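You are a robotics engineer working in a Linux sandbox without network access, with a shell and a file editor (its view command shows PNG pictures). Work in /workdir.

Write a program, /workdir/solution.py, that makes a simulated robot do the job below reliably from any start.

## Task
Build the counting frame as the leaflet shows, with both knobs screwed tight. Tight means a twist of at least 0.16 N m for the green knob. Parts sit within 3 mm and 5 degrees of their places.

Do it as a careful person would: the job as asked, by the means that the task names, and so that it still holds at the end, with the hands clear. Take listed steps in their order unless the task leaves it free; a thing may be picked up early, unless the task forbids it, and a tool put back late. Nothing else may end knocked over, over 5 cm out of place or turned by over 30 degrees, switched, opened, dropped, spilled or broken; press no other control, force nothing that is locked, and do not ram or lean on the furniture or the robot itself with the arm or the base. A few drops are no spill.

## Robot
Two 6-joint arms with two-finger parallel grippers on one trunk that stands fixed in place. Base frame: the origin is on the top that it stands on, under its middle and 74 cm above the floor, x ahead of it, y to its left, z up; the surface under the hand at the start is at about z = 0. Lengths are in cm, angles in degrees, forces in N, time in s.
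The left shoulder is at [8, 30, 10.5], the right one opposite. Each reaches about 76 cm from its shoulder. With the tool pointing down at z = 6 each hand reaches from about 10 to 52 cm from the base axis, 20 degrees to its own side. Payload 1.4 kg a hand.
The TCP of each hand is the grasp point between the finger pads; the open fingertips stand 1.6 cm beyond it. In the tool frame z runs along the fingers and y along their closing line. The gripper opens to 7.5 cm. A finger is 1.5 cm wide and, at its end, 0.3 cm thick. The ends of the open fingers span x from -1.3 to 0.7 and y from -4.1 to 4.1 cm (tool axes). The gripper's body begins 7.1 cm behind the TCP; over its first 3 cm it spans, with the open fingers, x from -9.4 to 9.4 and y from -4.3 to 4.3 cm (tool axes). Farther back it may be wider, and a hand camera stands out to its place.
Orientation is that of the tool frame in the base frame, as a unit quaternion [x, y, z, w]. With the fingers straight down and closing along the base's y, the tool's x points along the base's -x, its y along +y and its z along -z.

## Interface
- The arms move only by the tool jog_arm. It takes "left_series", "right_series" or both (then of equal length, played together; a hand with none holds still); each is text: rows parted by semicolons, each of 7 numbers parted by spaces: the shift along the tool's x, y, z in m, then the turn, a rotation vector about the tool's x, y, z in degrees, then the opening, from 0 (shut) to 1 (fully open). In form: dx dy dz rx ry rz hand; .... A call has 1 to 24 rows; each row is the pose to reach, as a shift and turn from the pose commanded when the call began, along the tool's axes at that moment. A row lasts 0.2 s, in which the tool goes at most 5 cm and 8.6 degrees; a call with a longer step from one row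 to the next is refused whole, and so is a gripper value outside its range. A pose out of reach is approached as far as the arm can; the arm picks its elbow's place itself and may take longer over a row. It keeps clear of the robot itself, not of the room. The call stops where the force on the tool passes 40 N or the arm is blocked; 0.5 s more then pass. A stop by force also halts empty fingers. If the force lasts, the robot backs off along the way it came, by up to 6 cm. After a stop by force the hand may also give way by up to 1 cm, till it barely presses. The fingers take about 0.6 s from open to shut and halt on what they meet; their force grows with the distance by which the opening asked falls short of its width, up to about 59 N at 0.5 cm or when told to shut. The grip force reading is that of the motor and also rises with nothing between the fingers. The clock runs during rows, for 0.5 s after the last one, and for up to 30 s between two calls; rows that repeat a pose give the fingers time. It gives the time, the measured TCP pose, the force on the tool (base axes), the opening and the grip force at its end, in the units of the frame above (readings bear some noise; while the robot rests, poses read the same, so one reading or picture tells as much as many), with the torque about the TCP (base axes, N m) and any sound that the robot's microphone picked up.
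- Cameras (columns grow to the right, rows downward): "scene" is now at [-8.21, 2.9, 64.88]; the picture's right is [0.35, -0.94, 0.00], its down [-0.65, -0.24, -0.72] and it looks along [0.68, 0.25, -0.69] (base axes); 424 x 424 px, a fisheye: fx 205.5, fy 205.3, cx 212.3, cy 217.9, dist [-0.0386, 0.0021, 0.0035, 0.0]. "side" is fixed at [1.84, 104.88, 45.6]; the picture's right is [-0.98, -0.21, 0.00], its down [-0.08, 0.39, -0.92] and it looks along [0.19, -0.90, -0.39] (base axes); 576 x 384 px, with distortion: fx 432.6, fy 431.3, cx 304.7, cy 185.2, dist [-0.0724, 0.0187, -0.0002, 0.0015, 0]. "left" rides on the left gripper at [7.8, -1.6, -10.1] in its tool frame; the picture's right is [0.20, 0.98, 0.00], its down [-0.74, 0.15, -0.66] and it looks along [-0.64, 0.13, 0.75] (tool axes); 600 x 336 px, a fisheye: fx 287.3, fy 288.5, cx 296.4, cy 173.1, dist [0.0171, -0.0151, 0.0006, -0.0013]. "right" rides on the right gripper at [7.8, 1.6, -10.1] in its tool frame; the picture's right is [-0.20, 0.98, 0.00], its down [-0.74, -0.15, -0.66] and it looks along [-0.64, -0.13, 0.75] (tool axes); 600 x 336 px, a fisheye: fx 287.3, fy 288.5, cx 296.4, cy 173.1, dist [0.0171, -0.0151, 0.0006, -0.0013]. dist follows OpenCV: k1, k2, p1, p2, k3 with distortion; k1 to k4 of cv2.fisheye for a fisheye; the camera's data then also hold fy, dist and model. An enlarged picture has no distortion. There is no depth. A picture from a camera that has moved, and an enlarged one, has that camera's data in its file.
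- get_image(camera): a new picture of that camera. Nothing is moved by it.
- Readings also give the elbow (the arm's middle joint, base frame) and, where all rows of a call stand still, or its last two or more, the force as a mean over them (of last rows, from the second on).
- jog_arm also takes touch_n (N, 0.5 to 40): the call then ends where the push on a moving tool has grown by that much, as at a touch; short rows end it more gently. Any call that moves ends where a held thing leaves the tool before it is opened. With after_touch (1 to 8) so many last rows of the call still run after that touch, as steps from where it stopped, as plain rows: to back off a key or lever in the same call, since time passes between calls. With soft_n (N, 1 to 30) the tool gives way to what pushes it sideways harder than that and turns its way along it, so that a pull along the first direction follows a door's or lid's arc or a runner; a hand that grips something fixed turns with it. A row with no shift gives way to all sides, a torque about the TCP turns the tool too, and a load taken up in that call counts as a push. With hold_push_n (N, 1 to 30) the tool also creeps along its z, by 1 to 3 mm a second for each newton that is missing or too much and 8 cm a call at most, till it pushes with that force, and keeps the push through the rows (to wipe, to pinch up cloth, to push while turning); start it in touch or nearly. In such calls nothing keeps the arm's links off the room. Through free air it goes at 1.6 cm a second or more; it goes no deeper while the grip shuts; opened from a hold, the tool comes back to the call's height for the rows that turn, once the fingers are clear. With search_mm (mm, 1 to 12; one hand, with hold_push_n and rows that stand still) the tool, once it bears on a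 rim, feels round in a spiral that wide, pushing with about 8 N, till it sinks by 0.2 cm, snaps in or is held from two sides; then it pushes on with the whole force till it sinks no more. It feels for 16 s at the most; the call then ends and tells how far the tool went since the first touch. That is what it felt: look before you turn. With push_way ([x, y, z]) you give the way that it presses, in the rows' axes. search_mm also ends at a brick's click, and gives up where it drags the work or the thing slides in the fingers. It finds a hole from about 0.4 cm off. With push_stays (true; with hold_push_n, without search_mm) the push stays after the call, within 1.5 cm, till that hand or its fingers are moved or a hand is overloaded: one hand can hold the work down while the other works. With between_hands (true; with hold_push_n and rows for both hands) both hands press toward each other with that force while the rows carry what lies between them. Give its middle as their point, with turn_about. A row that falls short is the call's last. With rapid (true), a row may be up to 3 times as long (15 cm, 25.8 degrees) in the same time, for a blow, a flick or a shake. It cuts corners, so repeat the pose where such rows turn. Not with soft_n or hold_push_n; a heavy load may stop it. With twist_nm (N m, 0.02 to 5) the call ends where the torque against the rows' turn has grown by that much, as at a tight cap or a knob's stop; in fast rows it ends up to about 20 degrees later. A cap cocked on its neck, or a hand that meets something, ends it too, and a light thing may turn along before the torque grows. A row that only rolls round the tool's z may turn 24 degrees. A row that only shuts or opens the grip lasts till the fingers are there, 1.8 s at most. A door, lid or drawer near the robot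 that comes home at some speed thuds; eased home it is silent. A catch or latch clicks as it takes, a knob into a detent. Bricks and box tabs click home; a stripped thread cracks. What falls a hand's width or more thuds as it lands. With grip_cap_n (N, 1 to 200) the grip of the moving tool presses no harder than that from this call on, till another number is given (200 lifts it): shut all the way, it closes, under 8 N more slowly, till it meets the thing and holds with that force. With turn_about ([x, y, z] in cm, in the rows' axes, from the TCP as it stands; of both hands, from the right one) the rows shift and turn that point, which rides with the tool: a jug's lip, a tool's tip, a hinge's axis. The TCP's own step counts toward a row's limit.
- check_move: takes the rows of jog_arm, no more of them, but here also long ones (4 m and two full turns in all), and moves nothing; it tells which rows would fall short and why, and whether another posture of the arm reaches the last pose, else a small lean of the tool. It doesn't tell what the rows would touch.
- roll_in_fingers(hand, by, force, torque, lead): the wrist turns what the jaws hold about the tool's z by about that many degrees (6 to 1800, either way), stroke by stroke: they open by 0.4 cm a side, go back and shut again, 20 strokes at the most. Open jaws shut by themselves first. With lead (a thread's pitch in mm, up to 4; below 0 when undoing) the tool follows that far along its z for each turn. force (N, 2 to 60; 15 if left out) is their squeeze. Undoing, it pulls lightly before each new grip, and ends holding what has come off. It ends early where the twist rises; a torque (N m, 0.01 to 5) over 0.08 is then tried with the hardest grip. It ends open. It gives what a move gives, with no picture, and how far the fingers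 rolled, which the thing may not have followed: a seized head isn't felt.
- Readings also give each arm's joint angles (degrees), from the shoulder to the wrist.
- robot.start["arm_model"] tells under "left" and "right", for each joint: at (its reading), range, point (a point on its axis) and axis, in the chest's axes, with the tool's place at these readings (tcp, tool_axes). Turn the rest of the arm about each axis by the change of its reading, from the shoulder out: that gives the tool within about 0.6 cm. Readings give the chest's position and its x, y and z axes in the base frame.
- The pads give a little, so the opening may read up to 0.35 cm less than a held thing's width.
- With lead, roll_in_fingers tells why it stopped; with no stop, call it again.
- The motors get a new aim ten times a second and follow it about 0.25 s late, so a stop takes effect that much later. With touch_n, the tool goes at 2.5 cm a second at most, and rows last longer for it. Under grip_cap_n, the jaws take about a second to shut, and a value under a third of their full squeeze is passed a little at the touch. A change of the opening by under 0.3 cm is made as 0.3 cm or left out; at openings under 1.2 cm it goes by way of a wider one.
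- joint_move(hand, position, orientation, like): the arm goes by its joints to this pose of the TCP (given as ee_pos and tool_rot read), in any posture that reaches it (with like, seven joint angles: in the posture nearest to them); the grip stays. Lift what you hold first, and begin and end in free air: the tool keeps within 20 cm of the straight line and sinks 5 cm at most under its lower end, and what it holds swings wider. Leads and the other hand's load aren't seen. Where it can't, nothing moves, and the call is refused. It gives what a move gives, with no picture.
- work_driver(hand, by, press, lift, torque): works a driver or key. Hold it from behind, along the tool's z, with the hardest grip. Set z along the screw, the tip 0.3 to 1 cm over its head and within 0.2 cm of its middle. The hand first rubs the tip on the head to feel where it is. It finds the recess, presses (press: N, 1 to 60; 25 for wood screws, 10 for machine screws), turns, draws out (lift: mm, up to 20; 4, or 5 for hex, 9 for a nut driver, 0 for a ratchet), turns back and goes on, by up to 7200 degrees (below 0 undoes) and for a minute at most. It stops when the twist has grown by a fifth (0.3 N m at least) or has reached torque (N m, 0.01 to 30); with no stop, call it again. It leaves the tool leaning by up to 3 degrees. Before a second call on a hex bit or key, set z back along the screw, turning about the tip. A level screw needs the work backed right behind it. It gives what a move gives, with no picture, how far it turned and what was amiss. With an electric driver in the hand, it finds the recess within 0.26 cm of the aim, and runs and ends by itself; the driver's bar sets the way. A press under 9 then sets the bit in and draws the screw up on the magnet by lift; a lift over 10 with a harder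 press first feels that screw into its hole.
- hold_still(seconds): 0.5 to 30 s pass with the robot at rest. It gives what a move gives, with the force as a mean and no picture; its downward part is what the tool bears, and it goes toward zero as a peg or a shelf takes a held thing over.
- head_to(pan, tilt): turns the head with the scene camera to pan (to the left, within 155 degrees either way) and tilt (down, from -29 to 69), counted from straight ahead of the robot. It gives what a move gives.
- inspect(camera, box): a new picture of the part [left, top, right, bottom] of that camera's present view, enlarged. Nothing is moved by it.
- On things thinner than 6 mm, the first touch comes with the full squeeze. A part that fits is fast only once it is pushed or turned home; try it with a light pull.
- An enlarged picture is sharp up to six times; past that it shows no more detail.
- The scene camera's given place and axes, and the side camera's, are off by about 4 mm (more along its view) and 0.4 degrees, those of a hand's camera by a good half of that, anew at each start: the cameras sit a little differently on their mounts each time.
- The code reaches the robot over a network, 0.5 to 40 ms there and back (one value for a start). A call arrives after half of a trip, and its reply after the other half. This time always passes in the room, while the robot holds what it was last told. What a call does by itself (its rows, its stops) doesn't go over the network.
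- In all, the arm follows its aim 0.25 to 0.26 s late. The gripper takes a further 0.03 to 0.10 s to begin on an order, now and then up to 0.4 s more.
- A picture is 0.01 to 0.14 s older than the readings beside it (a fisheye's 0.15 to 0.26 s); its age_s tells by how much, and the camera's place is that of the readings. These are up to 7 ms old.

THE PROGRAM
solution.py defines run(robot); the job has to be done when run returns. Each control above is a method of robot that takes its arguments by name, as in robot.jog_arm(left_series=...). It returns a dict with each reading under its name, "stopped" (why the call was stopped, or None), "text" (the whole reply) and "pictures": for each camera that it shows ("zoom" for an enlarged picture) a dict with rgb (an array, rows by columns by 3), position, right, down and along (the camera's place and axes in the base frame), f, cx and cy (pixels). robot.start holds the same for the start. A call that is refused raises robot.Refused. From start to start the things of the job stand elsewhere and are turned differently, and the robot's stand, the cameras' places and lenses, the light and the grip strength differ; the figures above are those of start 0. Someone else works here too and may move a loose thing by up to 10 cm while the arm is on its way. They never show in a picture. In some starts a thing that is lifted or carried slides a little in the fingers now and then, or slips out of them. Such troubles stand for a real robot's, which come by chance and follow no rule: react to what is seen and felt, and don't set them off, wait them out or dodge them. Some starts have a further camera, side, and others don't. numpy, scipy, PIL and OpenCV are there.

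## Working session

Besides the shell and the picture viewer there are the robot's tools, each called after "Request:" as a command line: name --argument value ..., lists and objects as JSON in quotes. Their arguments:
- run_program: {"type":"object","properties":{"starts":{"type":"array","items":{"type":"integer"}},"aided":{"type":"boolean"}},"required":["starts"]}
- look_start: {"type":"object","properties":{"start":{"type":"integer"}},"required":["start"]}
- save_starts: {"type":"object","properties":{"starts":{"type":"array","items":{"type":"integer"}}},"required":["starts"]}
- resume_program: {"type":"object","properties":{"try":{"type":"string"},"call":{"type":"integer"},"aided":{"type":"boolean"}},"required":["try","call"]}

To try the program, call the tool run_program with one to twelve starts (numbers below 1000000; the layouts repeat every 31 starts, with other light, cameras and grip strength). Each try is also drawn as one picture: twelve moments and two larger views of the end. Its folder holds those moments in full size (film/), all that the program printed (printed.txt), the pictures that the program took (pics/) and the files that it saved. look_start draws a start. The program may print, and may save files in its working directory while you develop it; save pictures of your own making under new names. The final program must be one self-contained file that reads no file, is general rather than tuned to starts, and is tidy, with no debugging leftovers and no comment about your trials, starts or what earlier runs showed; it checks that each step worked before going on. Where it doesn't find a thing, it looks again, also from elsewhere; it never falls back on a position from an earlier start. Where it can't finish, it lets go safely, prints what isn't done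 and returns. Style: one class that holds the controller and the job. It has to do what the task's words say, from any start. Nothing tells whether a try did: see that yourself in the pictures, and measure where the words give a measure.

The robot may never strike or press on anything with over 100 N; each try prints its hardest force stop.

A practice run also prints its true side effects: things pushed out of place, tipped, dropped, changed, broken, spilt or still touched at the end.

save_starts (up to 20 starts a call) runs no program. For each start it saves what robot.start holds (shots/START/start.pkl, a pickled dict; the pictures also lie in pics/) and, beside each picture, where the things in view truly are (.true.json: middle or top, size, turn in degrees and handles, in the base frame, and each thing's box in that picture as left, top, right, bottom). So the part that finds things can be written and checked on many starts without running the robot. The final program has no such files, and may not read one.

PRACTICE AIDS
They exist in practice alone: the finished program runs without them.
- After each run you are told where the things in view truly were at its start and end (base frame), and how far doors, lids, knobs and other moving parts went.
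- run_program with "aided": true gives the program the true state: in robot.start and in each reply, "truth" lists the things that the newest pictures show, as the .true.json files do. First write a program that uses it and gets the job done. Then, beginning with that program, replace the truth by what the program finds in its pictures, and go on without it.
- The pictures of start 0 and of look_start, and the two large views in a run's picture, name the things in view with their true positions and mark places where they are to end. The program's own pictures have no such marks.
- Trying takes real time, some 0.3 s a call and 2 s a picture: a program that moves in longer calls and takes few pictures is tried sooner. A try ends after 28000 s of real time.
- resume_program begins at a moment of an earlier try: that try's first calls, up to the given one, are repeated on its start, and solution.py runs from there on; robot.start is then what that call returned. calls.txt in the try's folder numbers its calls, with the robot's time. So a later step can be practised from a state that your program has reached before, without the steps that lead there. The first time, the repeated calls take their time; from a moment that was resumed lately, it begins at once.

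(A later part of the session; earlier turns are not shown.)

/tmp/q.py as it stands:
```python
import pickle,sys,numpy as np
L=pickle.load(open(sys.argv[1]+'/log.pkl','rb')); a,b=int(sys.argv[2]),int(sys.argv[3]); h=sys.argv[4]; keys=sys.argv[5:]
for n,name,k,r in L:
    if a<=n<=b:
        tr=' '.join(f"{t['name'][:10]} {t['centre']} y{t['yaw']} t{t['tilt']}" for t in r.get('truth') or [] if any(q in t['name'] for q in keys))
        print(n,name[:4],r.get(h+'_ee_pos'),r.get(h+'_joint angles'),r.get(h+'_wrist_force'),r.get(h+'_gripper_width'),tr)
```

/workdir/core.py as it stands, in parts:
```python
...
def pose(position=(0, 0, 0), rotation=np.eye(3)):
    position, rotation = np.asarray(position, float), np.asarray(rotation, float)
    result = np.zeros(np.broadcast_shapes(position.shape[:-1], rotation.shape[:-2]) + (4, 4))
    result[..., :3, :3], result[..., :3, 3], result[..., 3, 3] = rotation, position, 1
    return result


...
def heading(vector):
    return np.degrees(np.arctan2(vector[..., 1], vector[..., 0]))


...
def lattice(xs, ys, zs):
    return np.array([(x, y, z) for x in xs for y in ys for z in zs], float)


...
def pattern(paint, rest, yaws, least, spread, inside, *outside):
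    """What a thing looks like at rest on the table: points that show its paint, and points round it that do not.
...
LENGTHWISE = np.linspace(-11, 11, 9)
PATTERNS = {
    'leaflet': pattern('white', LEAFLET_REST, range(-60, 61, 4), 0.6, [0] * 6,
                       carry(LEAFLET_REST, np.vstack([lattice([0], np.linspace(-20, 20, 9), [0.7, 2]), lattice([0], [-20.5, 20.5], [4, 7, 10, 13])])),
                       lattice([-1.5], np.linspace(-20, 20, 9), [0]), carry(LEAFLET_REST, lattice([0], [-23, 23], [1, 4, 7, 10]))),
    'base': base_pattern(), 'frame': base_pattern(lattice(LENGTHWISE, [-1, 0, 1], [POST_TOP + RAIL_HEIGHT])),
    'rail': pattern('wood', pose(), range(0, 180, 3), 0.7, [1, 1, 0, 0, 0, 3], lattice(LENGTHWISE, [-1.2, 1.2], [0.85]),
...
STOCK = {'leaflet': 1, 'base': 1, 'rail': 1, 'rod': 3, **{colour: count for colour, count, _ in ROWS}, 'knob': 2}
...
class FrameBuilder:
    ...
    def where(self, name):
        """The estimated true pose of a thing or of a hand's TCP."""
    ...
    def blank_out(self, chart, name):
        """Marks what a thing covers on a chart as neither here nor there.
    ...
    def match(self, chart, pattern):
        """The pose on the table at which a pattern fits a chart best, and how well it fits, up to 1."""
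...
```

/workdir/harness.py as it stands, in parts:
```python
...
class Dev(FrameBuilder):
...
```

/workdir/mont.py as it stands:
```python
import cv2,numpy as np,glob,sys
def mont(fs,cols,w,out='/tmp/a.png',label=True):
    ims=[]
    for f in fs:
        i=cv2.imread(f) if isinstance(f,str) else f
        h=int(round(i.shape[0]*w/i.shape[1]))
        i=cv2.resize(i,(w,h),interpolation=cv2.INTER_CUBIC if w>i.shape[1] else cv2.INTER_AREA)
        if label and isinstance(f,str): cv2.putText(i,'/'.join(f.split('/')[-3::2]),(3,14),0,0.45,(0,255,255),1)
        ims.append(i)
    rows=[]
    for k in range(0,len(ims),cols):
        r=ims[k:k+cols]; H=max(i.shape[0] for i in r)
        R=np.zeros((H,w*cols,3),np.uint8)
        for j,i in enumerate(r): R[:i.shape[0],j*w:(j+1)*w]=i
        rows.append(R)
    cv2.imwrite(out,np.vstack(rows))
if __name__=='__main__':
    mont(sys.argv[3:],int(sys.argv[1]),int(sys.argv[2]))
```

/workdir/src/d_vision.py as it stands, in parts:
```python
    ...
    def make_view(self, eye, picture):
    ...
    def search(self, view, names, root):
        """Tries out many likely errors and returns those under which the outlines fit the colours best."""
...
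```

```bash
cd /workdir && cat src/e_plan.py
```

```text
    # ---- Planning ------------------------------------------------------------------------

    def arm_balls(self, hand, angles, opening=None, load=None):
        """Balls (x, y, z, radius) that cover the arm and the hand, the latter with its load (kind, pose in hand)."""
        arm = self.arms[hand]
        links = self.chain(hand, np.reshape(angles, (-1, 6)))
        joints = self.joint_axes(hand, links)[1]
        limbs = []
        for first, second, count, radius in ((0, 0, 1, 3.5), (1, 1, 1, 5.8), (1, 2, 8, 3.8), (2, 3, 8, 3.6), (3, 4, 3, 3.8)):
            part = np.linspace(0, 1, count)[:, None]
            centres = joints[:, first, None] * (1 - part) + joints[:, second, None] * part
            limbs.append(np.dstack([centres, np.full(centres.shape[:2], radius)]))
        half = (self.width(hand) if opening is None else opening) / 2
        lens = self.things[hand + ' eye']['pose']
        camera = carry(lens, [0, 0, -1.1])
        balls = [(*camera, 1.9)] + [(-4.4, 0, z, 3.3) for z in (-12, -15, -18)]
        balls += [(*(camera + part * ([-2, 0, -15] - camera)), 1.0) for part in np.linspace(0.2, 0.7, 6)]
        balls += [(x, y, -8.6, 1.6) for x in (-7.8, -4.4, -1.0) for y in (-3.2, 0, 3.2)]
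        for side in (-1, 1):
            balls += [(x, side * (half + r), z, r) for x, z, r in (
                (0.25, 1.4, 0.2), (-0.45, 1.4, 0.2), (0.3, 0.4, 0.25), (-1.2, 0.4, 0.25), (0.35, -0.8, 0.35),
                (-0.9, -0.8, 0.35), (-2.1, -0.8, 0.35), (0.2, -2.3, 0.6), (-1.5, -2.3, 0.6), (-3.1, -2.3, 0.6),
                (0, -4.2, 1.0), (-2.1, -4.2, 1.0), (-4.2, -4.2, 1.0), (-0.2, -6.3, 1.3), (-3, -6.3, 1.3),
                (-5.8, -6.3, 1.3), (-8.4, -6.9, 1.2))]
        if load is not None:
            kind, grip = load
            if kind == 'rod':
                balls += [(*carry(grip, [0, 0, z]), 0.5) for z in np.linspace(0.5, ROD_LENGTH - 0.5, 13)]
            elif 'rail' in kind:
                balls += [(*carry(grip, [x, y, 0.85]), 0.9) for x in np.linspace(-11, 11, 15) for y in (-0.8, 0.8)]
            else:
                balls.append((*grip[:3, 3], 1.45))
        balls = np.array(balls)
        centres = carry(links[:, 5] @ arm['tool'], balls[:, :3])
        return np.hstack(limbs), np.dstack([centres, np.broadcast_to(balls[:, 3], centres.shape[:2])])

    def load(self, hand):
        thing = self.things.get(self.arms[hand]['held'])
        return thing and (thing['kind'], thing['pose'])

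    @staticmethod
    def distance(frame, part, points):
        """How far points lie outside the box round a solid."""
        beyond = np.abs(carry(inverse(frame), points) - part['middle']) - part['half']
        return np.linalg.norm(np.maximum(beyond, 0), axis=-1) + np.minimum(beyond.max(-1), 0)

    def clearance(self, hand, angles, opening=None, load=None, ignore=(), alone=False):
        """For each posture, the least gap to the table, the things on it and the robot itself."""
        def gap(first, second):
            distance = np.linalg.norm(first[:, :, None, :3] - second[:, None, :, :3], axis=3)
            return (distance - first[:, :, None, 3] - second[:, None, :, 3]).min((1, 2))

        limbs, tool = self.arm_balls(hand, angles, opening, load)
        balls = np.hstack([limbs[:, 3:], tool])
        bulk = np.hstack([limbs[:, 3:], tool[:, :BODY_BALLS], tool[:, BODY_BALLS::3]])
        gaps = [gap(bulk, MAST[None]) - 1, gap(tool, limbs[:, 1:9]) - 0.4 + 0.2 * min(self.setbacks, 3)]
        if 'table' not in ignore:
            gaps.append((balls[..., 2] - balls[..., 3]).min(1))
        other = HANDS[hand == 'left']
        other_limbs, other_tool = self.arm_balls(other, self.true_angles(other), load=self.load(other))
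        gaps.append(gap(bulk, other_limbs[:, :2] if alone else np.hstack([other_limbs, other_tool[:, ::2]])) - 1)
        for name, frame, part in self.placed_solids():
            if name not in ignore and self.things[name]['parent'] not in HANDS:
                gaps.append((self.distance(frame, part, balls[..., :3]) - balls[..., 3]).min(1))
        return np.min(gaps, axis=0)

    def subdivide(self, hand, corners, step):
        """Postures along straight joint moves, so that no part of the hand goes much over a step between two."""
        path = []
        for first, second in zip(corners, corners[1:]):
            ends = self.tool_pose(hand, np.linspace(first, second, 5))
            shift = np.linalg.norm(np.diff(ends[:, :3, 3], axis=0), axis=1).sum()
            angle = np.linalg.norm(turn_vector(ends[1:, :3, :3] @ ends[:-1, :3, :3].transpose(0, 2, 1)), axis=1).sum()
            count = int(max(shift, angle / 2.2, np.abs(second - first).max() / 3) / step) + 1
            path.append(np.linspace(first, second, count + 1)[1:])
        return np.vstack(path)

    def route(self, hand, goal):
        """Corners of a clear way, in joint space, from here to a posture."""
        arm, load, start = self.arms[hand], self.load(hand), self.true_angles(hand)
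        ends = np.array([start, goal])
        needs = np.minimum(self.clearance(hand, ends, load=load) - 0.15, 1.5)
        end_points = self.tool_pose(hand, ends)[:, :3, 3]

        def clear(first, second):
            for step in (5.0, 1.2):
                path = self.subdivide(hand, [first, second], step)
                away = np.linalg.norm(self.tool_pose(hand, path)[:, None, :3, 3] - end_points, axis=2)
                need = np.minimum((needs + 0.15 * np.maximum(away - 1, 0)).min(1), 1.5)
                if np.any(self.clearance(hand, path, load=load) < need):
                    return False
            return True

        if clear(start, goal):
            return [start, goal]
        # Otherwise the hand rises at both ends, and further corners are drawn at random.
        nodes, lifts = [start, goal], (3, 6, 10, 14, 18)
        for end, frame in zip(ends, self.tool_pose(hand, ends)):
            raised = pose(frame[:3, 3] + np.outer(lifts, UP), frame[:3, :3])
            nodes += list(np.clip(self.solve(hand, raised, end)[0], arm['low'] + arm['bias'], arm['high'] + arm['bias']))
        nodes, known = np.array(nodes), {}
        for attempt in range(8):
            if attempt:
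                part = self.random.random((25, 1))
                extra = start + part * (goal - start) + [0, -12, -12, -5, 0, 0]
                extra += self.random.normal(size=(25, 6)) * (8 + 3 * attempt) * [1, 1, 1, 1, 0.5, 0.7]
                nodes = np.vstack([nodes, np.clip(extra, arm['low'] + arm['bias'], arm['high'] + arm['bias'])])
            usable = np.append([True, True], self.clearance(hand, nodes[2:], load=load) > max(needs.min(), 0.3))
            lengths = np.linalg.norm((nodes[:, None] - nodes) * [1, 1, 1, 0.7, 0.5, 0.3], axis=2) + 5
            lengths[~usable] = lengths[:, ~usable] = np.inf
            for _ in range(60):
                for (first, second), free in known.items():
                    if not free:
                        lengths[first, second] = lengths[second, first] = np.inf
                before = shortest_path(lengths, indices=1, return_predecessors=True)[1]
                if before[0] < 0:
                    break
                order = [0]
                while order[-1] != 1:
                    order.append(before[order[-1]])
                for leg in zip(order, order[1:]):
                    if leg not in known:
                        known[leg] = clear(*nodes[list(leg)])
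                    if not known[leg]:
                        break
                else:
                    return list(nodes[order])
        raise RuntimeError(f'no clear way for the {hand} hand')

    def travel(self, hand, goal):
        """Takes the hand, clear of everything, to a tool pose or a posture."""
        arm = self.arms[hand]
        if np.ndim(goal) == 2:
            angles, margins = self.solve(hand, goal)
            if margins[0] < -2.5:
                raise RuntimeError(f'the {hand} hand cannot reach {goal[:3, 3].round(1)}')
            goal = angles[0]
        else:
            goal = np.clip(goal, arm['low'] + arm['bias'], arm['high'] + arm['bias'])
        self.follow(hand, self.subdivide(hand, self.route(hand, goal), 2.0 if arm['held'] else 2.8), ease=True)
```

```bash
cd /workdir && python3 /tmp/q.py runs/051_start292 385 392 right base | cut -c1-250; python3 mont.py 3 640 runs/051_start292/ov_0368_scene.jpg runs/051_start292/ov_0370_right.jpg runs/051_start292/ov_0401_scene.jpg
```

```text
385 jog_ [22.03, 10.22, 5.12] [66.9, 16.9, 0.0, 106.0, 23.2, 84.5, -7.2] [-2.0, 1.5, 0.6] 4.81 counting f [15.2, -8.2, 9.3] y-146.0 t1
386 jog_ [21.96, 10.18, 4.71] [66.9, 17.8, 0.0, 105.4, 23.9, 84.5, -7.0] [-4.9, -3.0, 5.6] 4.81 counting f [15.2, -8.1, 9.3] y-146.0 t0
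387 jog_ [21.79, 8.51, 7.05] [66.2, 13.6, 0.0, 105.0, 29.4, 84.2, -7.3] [-1.8, 0.9, -4.4] 4.81 counting f [15.5, -8.5, 9.5] y-146.0 t3
388 jog_ [29.35, -52.95, 13.8] [-46.3, 7.3, 0.0, 93.3, 63.9, 84.6, -6.8] [-3.7, 3.9, -3.3] 4.81 counting f [22.6, -19.7, 3.1] y-150.0 t97
389 jog_ [-23.77, -54.05, 24.81] [-140.6, 14.3, 0.0, 61.1, 76.3, 91.3, 0.7] [5.0, 3.0, -5.5] 4.81 counting f [22.6, -19.7, 3.1] y-150.0 t97
390 jog_ [-23.78, -54.04, 24.81] [-140.6, 14.4, 0.0, 61.1, 76.3, 91.3, 0.7] [5.4, 4.0, -6.9] 4.81 counting f [22.6, -19.7, 3.1] y-150.0 t97
391 head [-23.79, -54.04, 24.82] [-140.6, 14.4, 0.0, 61.0, 76.3, 91.4, 0.7] [4.9, 3.4, -5.2] 4.81 counting f [22.6, -19.7, 3.1] y-150.0 t97
392 hold [-23.8, -54.04, 24.83] [-140.6, 14.4, 0.0, 61.0, 76.3, 91.4, 0.7] [4.8, 2.9, -6.2] 4.81 counting f [22.6, -19.7, 3.1] y-150.0 t97
```

View /tmp/a.png

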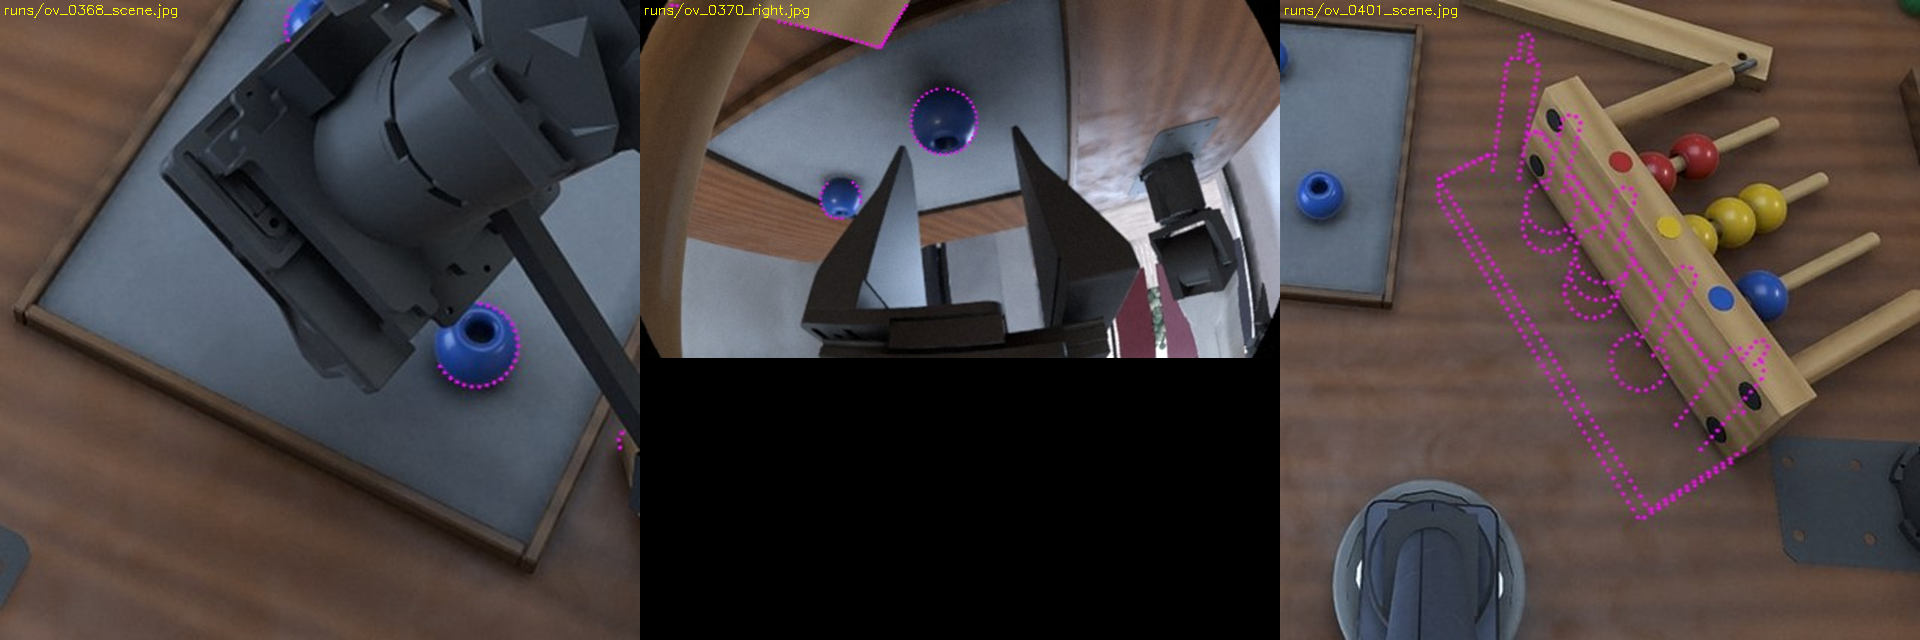

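```bash
cd /workdir && cat > /tmp/m.py <<'EOF'
import glob,re,numpy as np
rows=[]
for f in sorted(glob.glob('runs/04[2-9]_*/log.txt')+glob.glob('runs/05*_*/log.txt')):
    L=open(f).read().split('\n')
    for i,l in enumerate(L):
        m=re.search(r"confirm (\w+) \((.*?)\)",l)
        if not m: continue
        names=re.findall(r"'([^']+)'",m[2]); vs=[np.array(x.split(),float) for x in re.findall(r"\[\s*(-?\d[^\]]*\s[^\]]*)\]",l)]
        if len(vs)!=len(names): continue
        for n,v in zip(names,vs):
            d=np.linalg.norm(v)
            if d>0.8: rows.append((round(d,2),n,m[1],'MOVED' in l,f.split('/')[1],l[:8]))
for r in sorted(rows): print(*r)
EOF
python3 /tmp/m.py
```

```text
0.82 rod 2 scene False 051_start297   [45] c
0.86 base scene False 050_start221   [742] 
0.86 base scene True 042_start66   [962] 
0.86 rail right True 045_start142   [607] 
0.86 rail right True 046_start142   [602] 
0.86 rail right True 046_start142   [639] 
0.88 rail left True 045_start142   [564] 
0.89 rod 3 right True 042_start34   [86] c
0.93 rail right True 046_start142   [619] 
1.0 rail left True 045_start142   [567] 
1.01 rail right True 046_start142   [636] 
1.03 rod 3 right False 042_start74   [40] c
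1.14 base scene True 043_start97   [687] 
1.72 rod 1 scene False 042_start44   [42] c
1.82 rod 3 scene True 042_start74   [44] c
1.95 rod 3 left True 042_start59   [60] c
1.96 rod 3 scene True 042_start59   [61] c
2.36 base right True 043_start41   [804] 
2.45 base scene True 043_start41   [805] 
2.78 rail scene True 051_start289   [457] 
2.78 rod 2 left True 051_start297   [41] c
2.96 rail right True 051_start289   [456] 
2.96 red 2 scene True 051_start291   [197] 
3.02 yellow 2 scene True 042_start44   [311] 
3.04 yellow 2 right True 042_start44   [307] 
3.1 base left True 043_start90   [950] 
3.11 base scene True 043_start90   [951] 
3.53 rod 2 scene True 048_start203   [206] 
3.7 rod 2 scene True 048_start203   [173] 
3.86 yellow 1 scene True 051_start296   [356] 
3.91 yellow 1 left True 051_start296   [352] 
4.51 rod 3 right True 042_start44   [124] 
4.52 rod 3 scene True 042_start44   [128] 
4.9 blue 2 scene True 045_start141   [473] 
5.39 yellow 3 scene True 043_start79   [308] 
5.65 blue 1 scene True 048_start160   [334] 
5.82 knob 2 right True 042_start48   [530] 
5.9 knob 2 scene True 042_start48   [534] 
6.02 blue 2 scene True 051_start292   [368] 
6.09 blue 3 scene True 050_start226   [359] 
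6.14 blue 3 right True 050_start226   [355] 
6.77 blue 3 scene True 050_start236   [384] 
7.11 blue 2 scene True 048_start156   [418] 
7.19 blue 3 scene True 048_start167   [458] 
```

```bash
cd /workdir && awk '/^== fit_rail.*call 485/{p=1} p{print}' runs/051_start297/log.txt | head -64 | cut -c1-200; python3 /tmp/q.py runs/051_start297 495 505 right rail | cut -c1-250
```

```text
== fit_rail('rail', 0.0, 15.8) real 1059: call 485 t=786.5
APPROACH right rail [42.13  4.34  1.79] tilt 43
  [487] travel left  [-140.   15.   62.   77.   90.    3.] 3.9
  [490] travel right [-0.15  0.39  0.22] rot [ 0.1 -0.7  0.7] [ 32.  33.  83.  41.  53. -54.] 5.2
  [491] confirm right ('rail',) 0.44/143 | 0.45/143 [-0.  0. -0.] 
  [492] glide [-0.07  0.07  0.12] rot [ 0.4 -0.2 -0. ] F [2.2, 0.1, 3.1]
  [493] confirm right ('rail',) 0.49/188 | 0.49/188 [-0.  0. -0.] 
  [494] glide [-0.06  0.13  0.24] rot [ 0.2 -0.1 -0.1] F [-5.7, -4.4, 0.7]
  [495] nod short 0.27 F [-5.4, -3.9, 0.1] rail: true [42.2, 4.8, 0.9] yaw 93.0 tilt 0 | est-true [-0.11  0.34 -0.05] lean 0.0
  [495] at rail: true [42.2, 4.8, 0.9] yaw 93.0 tilt 0 | est-true [-0.11  0.34 -0.05] lean 0.0
  [496] see right f287 base:0.22/158 [-0.  0. -0.] rail:0.49/222 [-0.  0. -0.]
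  [498] glide [-0.13 -0.19 -0.29] rot [-0.5  0.5 -0.2] F [-1.0, 0.5, -4.4]
  [499] confirm right ('rail',) 0.53/206 | 0.54/207 [ 0.03  0.   -0.22] 
  [499] taken: width 3.15 grip [0.94 0.   1.9 ] rail: true [42.0, 4.6, 3.6] yaw 92.0 tilt 1 | est-true [-0.07  0.35 -0.07] lean 0.7
  [500] !! stopped in row 5 (right hand): the held thing left the tool; the commanded pose is now the measured one ['stopped in row 5 (right hand): the held thing left the tool; the commanded pose is 
Setback: the rail has slipped out of the right hand.
  [504] glide [ 0.15 -0.04  0.11] rot [-0.2 -0.5  0.1] F [-0.3, 0.2, -4.1]
  [507] travel right  [-140.   14.   62.   82.   90.   -1.] 6.1
  [515] see scene f722 base:0.74/295 [ 0.08  0.05 -0.  ]
  [515] see scene f722 base:0.75/247 [ 0.01 -0.01 -0.  ] rail:0.21/249 [ 0.04 -0.21  0.06]
  [515] shows scene rail [  0.21 249.  ]
  [515] see scene f596 
  [515] see scene f596 
  [515] see scene f206 base:0.51/99 [ 0. -0. -0.]
  [515] see scene f362 
  [515] see scene f441 base:0.74/187 [-0.    0.01 -0.  ]
  [515] see scene f414 
  [515] see scene f504 
  [515] see scene f596 base:0.82/213 [-0.  0. -0.]
  [515] see scene f541 
  [517] travel left  [ 48. -22.  75.  63.  76. 108.] 5.2
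  [518] see left f287 base:0.77/149 [-0. -0. -0.]
  [519] see left f287 base:0.75/149 [-0. -0. -0.]
  [521] travel left  [-140.   15.   62.   78.   90.    4.] 3.8
  [523] travel right  [ 39. -16.  67.  75.  79. 100.] 4.0
  [524] see right f287 base:0.52/169 [-0.  0. -0.]
  [525] see right f287 base:0.51/169 [-0.  0. -0.]
  [527] travel right  [-140.   14.   62.   82.   90.   -1.] 4.6
  [529] travel left  [  7. -22.  91.  73. 110. -94.] 3.5
  [530] see left f287 base:0.57/32 [ 0. -0.  0.]
  [531] see left f287 base:0.56/32 [-0. -0.  0.]
  [533] travel left  [-140.   15.   62.   77.   90.    4.] 3.8
  [535] travel right  [ 24. -26.  89.  74.  81.  86.] 3.5
  [536] see right f287 base:0.54/50 [ 0. -0.  0.]
  [537] see right f287 base:0.55/50 [-0. -0.  0.]
  [539] travel right  [-140.   14.   63.   82.   90.   -1.] 3.3
  [541] travel left  [-18. -14.  72.  72. 114. -95.] 3.2
  [542] see left f287 base:0.72/27 [ 0. -0.  0.]
  [543] see left f287 base:0.69/27 [-0. -0. -0.]
  [545] travel left  [-140.   15.   61.   78.   91.    3.] 3.3
  [547] travel right  [-40.  -7.  89.  73.  88.  89.] 2.5
  [548] see right f287 
  [549] see right f287 
  [551] travel right  [-140.   14.   62.   82.   90.   -1.] 2.4
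SURVEY wanting ['rail']
     base: true [23.1, 3.3, 9.3] yaw 11.0 tilt 0 | est-true [-0.05  0.48 -0.  ] lean 0.0
     rod 1: true [28.1, 4.3, 8.7] yaw -56.0 tilt 1 | est-true [-0.07  0.43  0.03] lean 0.5
     rod 2: true [18.2, 2.4, 8.7] yaw -88.0 tilt 0 | est-true [-0.04  0.41  0.01] lean 0.0
     rod 3: true [23.1, 3.4, 8.7] yaw -90.0 tilt 0 | est-true [-0.04  0.38  0.02] lean 0.1
     red 1: true [18.2, 2.3, 6.7] yaw 103.0 tilt 0 | est-true [-0.05  0.47 -0.02] lean 0.0
     red 2: true [18.2, 2.3, 4.1] yaw 139.0 tilt 0 | est-true [-0.04  0.45 -0.03] lean 0.0
     yellow 1: true [23.1, 3.4, 6.7] yaw 130.0 tilt 0 | est-true [-0.06  0.39  0.01] lean 0.0
     yellow 2: true [23.1, 3.4, 4.1] yaw 169.0 tilt 0 | est-true [-0.13  0.39  0.02] lean 0.0
     yellow 3: true [23.1, 3.4, 9.3] yaw -168.0 tilt 0 | est-true [-0.1   0.43  0.01] lean 0.0
495 jog_ [42.42, 4.18, 1.89] [35.0, 38.0, 0.0, 83.3, 33.4, 53.9, -49.2] [-5.4, -3.9, 0.1] 5.17 top rail [42.2, 4.8, 0.9] y93.0 t0
496 get_ None None None None top rail [42.2, 4.8, 0.9] y93.0 t0
497 jog_ [42.49, 4.24, 1.89] [35.0, 38.0, 0.0, 83.2, 33.3, 54.0, -49.2] [-4.9, -3.7, 0.8] 3.15 top rail [42.2, 4.8, 0.9] y93.0 t0
498 jog_ [42.38, 4.0, 4.77] [35.0, 36.3, 0.0, 79.1, 39.8, 54.2, -49.1] [-1.0, 0.5, -4.4] 3.15 top rail [42.0, 4.6, 3.6] y92.0 t1
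499 get_ None None None None top rail [42.0, 4.6, 3.6] y92.0 t1
500 jog_ [42.71, 3.98, 13.68] [34.7, 37.6, 0.0, 56.3, 62.3, 54.3, -48.9] [-1.4, -1.2, -0.5] 0.0 top rail [45.8, 5.1, 1.6] y89.0 t90
501 join [42.71, 3.98, 13.69] [34.7, 37.6, 0.0, 56.3, 62.3, 54.3, -48.9] [-0.8, -0.3, -0.9] 0.0 top rail [45.8, 5.1, 1.6] y89.0 t90
502 join [42.7, 3.98, 13.69] [34.7, 37.6, 0.0, 56.3, 62.3, 54.3, -48.9] [0.9, -0.1, -0.1] 0.0 top rail [45.8, 5.1, 1.6] y89.0 t90
503 jog_ [42.7, 3.99, 13.69] [34.7, 37.6, 0.0, 56.3, 62.3, 54.3, -48.9] [0.0, 0.4, -0.6] 5.2 top rail [45.8, 5.1, 1.6] y89.0 t90
504 jog_ [42.99, 1.91, 15.98] [32.5, 36.6, 0.0, 52.3, 68.6, 53.8, -51.7] [-0.3, 0.2, -4.1] 5.2 top rail [45.8, 5.1, 1.6] y89.0 t90
505 jog_ [37.78, -58.55, 21.62] [-46.8, 28.5, 0.0, 48.6, 80.6, 70.5, -28.0] [5.0, -7.3, 5.7] 5.2 top rail [45.8, 5.1, 1.6] y89.0 t90
```

```bash
cd /workdir && ls runs/051_start297/ | grep -E "ov_05[0-4]|ck_|pics" | tr '\n' ' '; ls runs/051_start297/pics | grep -E "^5[0-3]" | tr '\n' ' '; sed -n '/^def pattern/,/^HANDLING/p' src/a_head.py; grep -n "rail" src/a_head.py
```

```text
ck_118.pkl ck_175.pkl ck_217.pkl ck_249.pkl ck_285.pkl ck_320.pkl ck_352.pkl ck_37.pkl ck_385.pkl ck_415.pkl ck_452.pkl ck_485.pkl ck_551.pkl ck_595.pkl ck_639.pkl ck_683.pkl ck_729.pkl ck_78.pkl ov_0515_scene.jpg ov_0518_left.jpg ov_0519_left.jpg ov_0524_right.jpg ov_0525_right.jpg ov_0530_left.jpg ov_0531_left.jpg ov_0536_right.jpg ov_0537_right.jpg ov_0542_left.jpg ov_0543_left.jpg ov_0548_right.jpg ov_0549_right.jpg pics 500_left.json 500_left.png 502_left.json 502_left.png 505_left.json 505_left.png 509_left.json 509_left.png 512_left.json 512_left.png 513_zoom.json 513_zoom.png 514_zoom.json 514_zoom.png 519_left.json 519_left.png 520_zoom.json 520_zoom.png 521_zoom.json 521_zoom.png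 524_left.json 524_left.png 525_zoom.json 525_zoom.png 526_zoom.json 526_zoom.png 529_left.json 529_left.png 536_right.json 536_right.png 538_right.json 538_right.png def pattern(paint, rest, yaws, least, spread, inside, *outside):
    """What a thing looks like at rest on the table: points that show its paint, and points round it that do not.

    A find counts from the least fit on, and has the given spread.
    """
    outside = np.vstack(outside)
    weights = np.append(np.full(len(inside), 1 / len(inside)), np.full(len(outside), -1 / len(outside)))
    return dict(paint=paint, rest=rest, yaws=yaws, least=least, spread=spread,
                points=np.vstack([inside, outside]), weights=weights)


def ball_pattern(paint, radius, height):
    return pattern(paint, pose(height * UP), [0], 0.5, [1, 1, 0, 0, 0, 0],
                   np.vstack([circle(0.75 * radius, height, 12), circle(0.45 * radius, height, 6)]),
                   circle(1.7 * radius, height, 12))


def base_pattern(*fitted):
    return pattern('wood', pose(), range(0, 180, 4), 0.3, [1, 1, 0, 0, 0, 3],
                   np.vstack([lattice(LENGTHWISE, [-3.5, 0, 3.5], [1.4]), lattice([-POST_X, POST_X], [0], [8, 11, 14]), *fitted]),
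                   lattice(LENGTHWISE, [-5.8, 5.8], [1.4]), lattice([-13.6, 13.6], [-3, -1, 1, 3], [1.4]))


LEAFLET_REST = pose(rotation=turn([0, 30, 0]))
LENGTHWISE = np.linspace(-11, 11, 9)
PATTERNS = {
    'leaflet': pattern('white', LEAFLET_REST, range(-60, 61, 4), 0.6, [0] * 6,
                       carry(LEAFLET_REST, np.vstack([lattice([0], np.linspace(-20, 20, 9), [0.7, 2]), lattice([0], [-20.5, 20.5], [4, 7, 10, 13])])),
                       lattice([-1.5], np.linspace(-20, 20, 9), [0]), carry(LEAFLET_REST, lattice([0], [-23, 23], [1, 4, 7, 10]))),
    'base': base_pattern(), 'frame': base_pattern(lattice(LENGTHWISE, [-1, 0, 1], [POST_TOP + RAIL_HEIGHT])),
    'rail': pattern('wood', pose(), range(0, 180, 3), 0.7, [1, 1, 0, 0, 0, 3], lattice(LENGTHWISE, [-1.2, 1.2], [0.85]),
                    lattice(LENGTHWISE, [-2.9, 2.9], [0.85]), lattice([-13.1, 13.1], [-1, 0, 1], [0.85])),
    'rod': pattern('wood', pose(HOLDER_FLOOR * UP), range(0, 360, 30), 0.75, [1, 1, 0, 2, 2, 0],
                   np.linspace([0, -0.2, 3.2], [0, 0.2, 15.8], 12),
                   lattice([0], [-1.4, 1.4], [4, 7, 10, 13, 16]), lattice([0], [0], [0, 0.8, 17.7, 18.5])),
    'knob': ball_pattern('green', 1.3, KNOB_HEIGHT / 2),
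    **{colour: ball_pattern(colour, BEAD_RADIUS, TRAY_FLOOR + BEAD_HEIGHT / 2) for colour in COLOURS},
}
STOCK = {'leaflet': 1, 'base': 1, 'rail': 1, 'rod': 3, **{colour: count for colour, count, _ in ROWS}, 'knob': 2}


def grips(*holds):
    """Tool poses in a part's frame, each from the x and z of the spot held and the tool's tilt."""
    xs, zs, tilts = np.array(holds, float).T
    return pose(np.column_stack([xs, 0 * xs, zs]), tool_rotation(0, tilts)) @ pose(-SEAT)


# How each kind of part is handled: its width in the fingers, the opening to come with, the depth to which it is led in,
# its play on the base, the turns about its z that leave it the same, and the grips to choose from.
BALL_TILTS = (-35, -27, -15, 0, 8, 14, 20, 27, 35, 43)
HANDLING = {
1:"""Builds the counting frame: three rods, nine beads, the top rail and two knobs.
70:          + [('rail', 0.0, POST_TOP)] + [('knob', x, KNOB_STARTED) for x in (-POST_X, POST_X)])
172:    'rail on edge': [block(11.8, RAIL_HEIGHT / 2, foot, RAIL_WIDTH, 'wood') for foot in (0, RAIL_WIDTH - 0.02)],
173:    'rail': [block(11.8, RAIL_WIDTH / 2, foot, RAIL_HEIGHT, 'wood') for foot in (0, RAIL_HEIGHT - 0.02)]
227:    'rail': pattern('wood', pose(), range(0, 180, 3), 0.7, [1, 1, 0, 0, 0, 3], lattice(LENGTHWISE, [-1.2, 1.2], [0.85]),
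235:STOCK = {'leaflet': 1, 'base': 1, 'rail': 1, 'rod': 3, **{colour: count for colour, count, _ in ROWS}, 'knob': 2}
254:    'rail': dict(width=3.1, opening=5.2, depth=STUD_TOP - POST_TOP, play=[0.03, 0.03, 0.05, 0, 0, 0.2], spins=[0, 180],
256:    'rail on edge': dict(width=1.65, opening=3.4, spins=[0], grips=np.vstack([
```

```bash
cd /workdir && ls runs/051_start297/pics | grep png | tr '\n' ' ' | cut -c1-3000 | tail -c 1500; python3 mont.py 3 640 runs/051_start297/ov_0518_left.jpg runs/051_start297/ov_0524_right.jpg runs/051_start297/ov_0530_left.jpg runs/051_start297/film/$(ls runs/051_start297/film | tail -1); cat t75.py | head -40
```

```text
ft.png 273_zoom.png 274_zoom.png 277_left.png 278_zoom.png 279_zoom.png 282_left.png 285_left.png 287_left.png 292_left.png 295_left.png 298_left.png 304_left.png 305_zoom.png 306_zoom.png 310_left.png 311_zoom.png 312_zoom.png 315_left.png 316_zoom.png 317_zoom.png 320_left.png 324_left.png 326_left.png 329_left.png 332_left.png 335_left.png 341_left.png 342_zoom.png 343_zoom.png 347_left.png 348_zoom.png 349_zoom.png 352_left.png 353_zoom.png 354_zoom.png 357_left.png 360_left.png 362_left.png 365_left.png 368_left.png 371_left.png 375_left.png 376_zoom.png 377_zoom.png 381_left.png 382_zoom.png 383_zoom.png 386_left.png 387_zoom.png 388_zoom.png 391_left.png 393_left.png 395_left.png 397_left.png 400_left.png 404_left.png 405_zoom.png 408_left.png 409_zoom.png 410_zoom.png 415_left.png 416_zoom.png 417_zoom.png 420_left.png 421_zoom.png 422_zoom.png 425_left.png 428_left.png 430_left.png 433_left.png 436_left.png 439_left.png 442_left.png 443_zoom.png 444_zoom.png 446_left.png 447_zoom.png 448_zoom.png 451_left.png 452_zoom.png 453_zoom.png 457_left.png 460_left.png 462_left.png 466_left.png 469_left.png 472_left.png 479_left.png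 480_zoom.png 481_zoom.png 485_left.png 486_zoom.png 487_zoom.png 490_left.png 491_zoom.png 492_zoom.png 495_left.png 498_left.png 500_left.png 502_left.png 505_left.png 509_left.png 512_left.png 513_zoom.png 514_zoom.png 519_left.png 520_zoom.png 521_zoom.png 524_left.png 525_zoom.png 526_zoom.png 529_left.png 536_right.png 538_right.png 541_righ
import glob,re,numpy as np,collections
false=collections.defaultdict(list); true=collections.defaultdict(list)
for d in sorted(glob.glob('runs/04[0-7]_start*')+glob.glob('runs/03[2-9]_start*')):
    try: txt=open(d+'/log.txt').read()
    except Exception: continue
    for m in re.finditer(r'shows scene (\w+)( \d)? \[\s*([\d.]+)\s+([\d.]+)\s*\]\n(?=  \[\d+\] see scene f2)',txt): false[m[1]].append((float(m[3]),float(m[4]),d[5:]))
    if 'The counting frame is built' in txt:
        tail=txt[txt.rfind('\n  done'):]
        l=[x for x in tail.split('\n') if 'see scene' in x]
        if l:
            m=re.search(r'rail:([\d.]+)',l[0])
            if m: true['rail'].append(float(m[1]))
for k,v in false.items(): print(k,len(v),sorted(v)[::-1][:6])
print({k:np.percentile(v,[0,5,50]) for k,v in true.items()})
```

View /tmp/a.png

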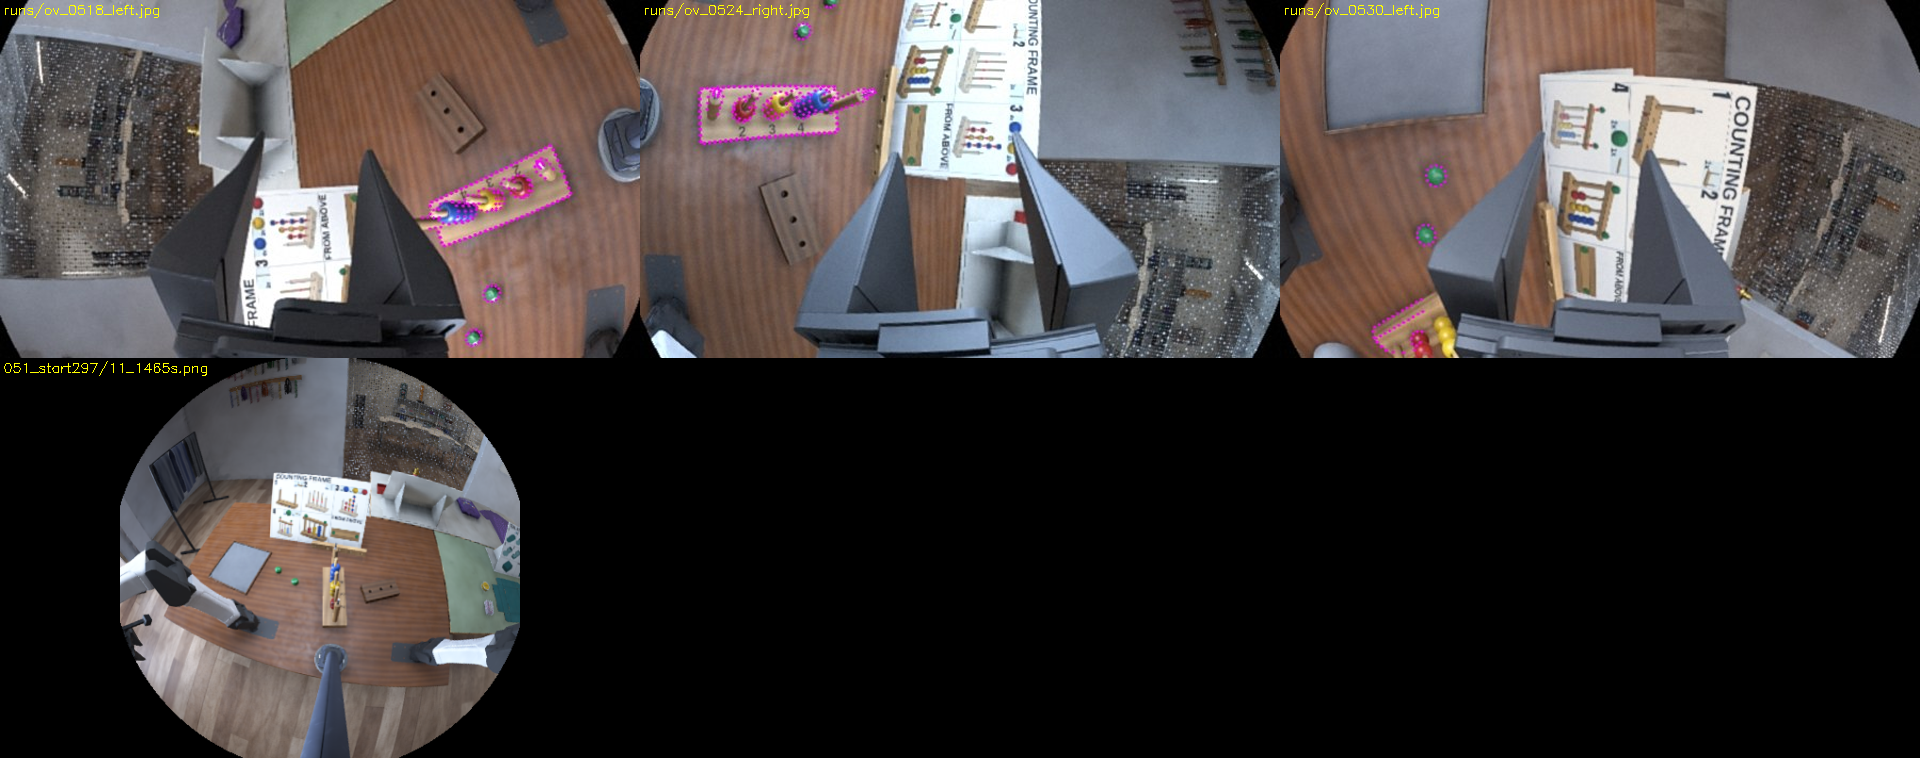

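```bash
cd /workdir && ls runs/051_start297/pics | grep png | sort -n | tail -60 | tr '\n' ' '; echo; cat runs/051_start297/pics/$(ls runs/051_start297/pics | grep zoom.json | sort -n | tail -1); echo; tail -50 runs/051_start297/calls.txt | cut -c1-110; grep -n "leaflet" src/a_head.py
```

```text
646_scene.png 647_zoom.png 648_zoom.png 649_zoom.png 650_zoom.png 651_zoom.png 652_zoom.png 653_zoom.png 656_left.png 657_left.png 662_right.png 663_right.png 669_left.png 670_left.png 675_right.png 676_right.png 681_left.png 682_left.png 687_right.png 688_right.png 692_scene.png 693_zoom.png 694_zoom.png 695_zoom.png 696_zoom.png 697_zoom.png 698_zoom.png 699_zoom.png 702_left.png 703_left.png 708_right.png 709_right.png 714_left.png 715_left.png 721_right.png 722_right.png 727_left.png 728_left.png 733_right.png 734_right.png 737_scene.png 738_zoom.png 739_zoom.png 740_zoom.png 741_zoom.png 742_zoom.png 743_zoom.png 744_zoom.png 747_left.png 748_left.png 754_right.png 755_right.png 761_left.png 762_left.png 768_right.png 769_right.png 774_left.png 775_left.png 780_right.png 781_right.png 
{"position": [-8.73, 1.56, 63.54], "right": [0.21, -0.9777, 0.0], "down": [-0.7864, -0.1689, -0.5942], "along": [0.581, 0.1248, -0.8043], "f": 722.2, "cx": 151.8, "cy": 118.6, "age_s": 0.257}
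680 1327.6 s get_image
681 1327.9 s get_image
682 1334.3 s jog_arm
683 1336.9 s jog_arm
684 1337.5 s get_image
685 1337.5 s inspect
686 1337.6 s inspect
687 1337.6 s inspect
688 1337.7 s inspect
689 1337.7 s inspect
690 1337.7 s inspect
691 1338.9 s inspect
692 1347.6 s jog_arm
693 1352.5 s jog_arm
694 1352.5 s get_image
695 1352.9 s get_image
696 1359.4 s jog_arm
697 1364.4 s jog_arm
698 1370.3 s jog_arm
699 1375.8 s jog_arm
700 1377.0 s jog_arm
701 1377.0 s get_image
702 1377.4 s get_image
703 1383.8 s jog_arm
704 1389.1 s jog_arm
705 1390.0 s jog_arm
706 1396.1 s jog_arm
707 1400.7 s jog_arm
708 1400.7 s get_image
709 1401.0 s get_image
710 1408.1 s jog_arm
711 1412.7 s jog_arm
712 1418.7 s jog_arm
713 1422.7 s jog_arm
714 1422.7 s get_image
715 1423.0 s get_image
716 1429.7 s jog_arm
717 1433.7 s jog_arm
718 1439.6 s jog_arm
719 1441.2 s jog_arm
720 1441.2 s get_image
721 1441.3 s get_image
722 1447.5 s jog_arm
723 1449.0 s jog_arm
724 1455.0 s jog_arm
725 1456.8 s jog_arm
726 1456.8 s get_image
727 1456.8 s get_image
728 1463.4 s jog_arm
729 1465.2 s jog_arm
68:PLACES = ([('rod', x, HOLE_FLOOR) for _, _, x in ROWS]               # kind, x and z, in the leaflet's order
179:    'leaflet': [block(1.0, 22.0, 0, 31)],
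223:    'leaflet': pattern('white', LEAFLET_REST, range(-60, 61, 4), 0.6, [0] * 6,
235:STOCK = {'leaflet': 1, 'base': 1, 'rail': 1, 'rod': 3, **{colour: count for colour, count, _ in ROWS}, 'knob': 2}
```

```bash
cd /workdir && cat > t76.py <<'EOF'
import sys,json,pickle,glob
from harness import *
from PIL import Image
def load(run,ck):
    d=Dev.__new__(Dev); s=pickle.load(open(f'{run}/ck_{ck}.pkl','rb')); s.pop('_n'); d.__dict__.update(s); d.shots=False
    return d
def view(d,run,name,eye='scene'):
    j=json.load(open(f'{run}/pics/{name}.json')); j['rgb']=np.array(Image.open(f'{run}/pics/{name}.png').convert('RGB'))
    return d.make_view(eye,j)
if __name__=='__main__':
    run='runs/051_start297'; d=load(run,729)
    views=[view(d,run,'737_scene')]+[view(d,run,f'{i}_zoom') for i in range(738,744)]
    chart=d.chart(views)
    for name,t in d.things.items():
        if t['kind'] in STOCK: d.blank_out(chart,name)
    print(d.where('leaflet').round(2))
    edge=pattern('wood',pose(),range(0,180,3),0.7,[1,1,0,0,0,3],lattice(LENGTHWISE,[-.5,.5],[.6,2.6]),lattice(LENGTHWISE,[-2.2,2.2],[0,3.2])[[0]*0+list(range(36))],lattice([-13.1,13.1],[0],[.6,1.6,2.6]))
    for n,p in (('flat',PATTERNS['rail']),('edge',edge)):
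        fit,f=d.match(chart,p); print(n,fit,f[:3,3],heading(f[:3,0]))
    sc=chart['screened'].copy(); chart['screened'][:]=0
    for n,p in (('flat',PATTERNS['rail']),('edge',edge)):
        fit,f=d.match(chart,p); print('unscreened',n,fit,f[:3,3],heading(f[:3,0]))
    im=np.dstack([chart['paints']['wood']]*3)*255; im[...,2]=np.maximum(im[...,2],sc*120)
    cv2.imwrite('/tmp/c.png',im.transpose(1,0,2)[::-1,::-1].astype(np.uint8))
EOF
python3 t76.py; python3 mont.py 2 900 /tmp/c.png runs/051_start297/pics/742_zoom.png
```

```text
[[ 0.87  0.    0.5  46.8 ]
 [ 0.    1.   -0.   16.8 ]
 [-0.5   0.    0.87  0.  ]
 [ 0.    0.    0.    1.  ]]
flat 0.5020413398742676 [46.8 -6.4  0. ] 92.99999999999999
edge 0.4518235921859741 [ 14.  -55.6   0. ] 87.0
unscreened flat 0.8629258871078491 [46.4  5.6  0. ] 89.99999999999999
unscreened edge 0.4947706162929535 [46.   5.2  0. ] 89.99999999999999
```

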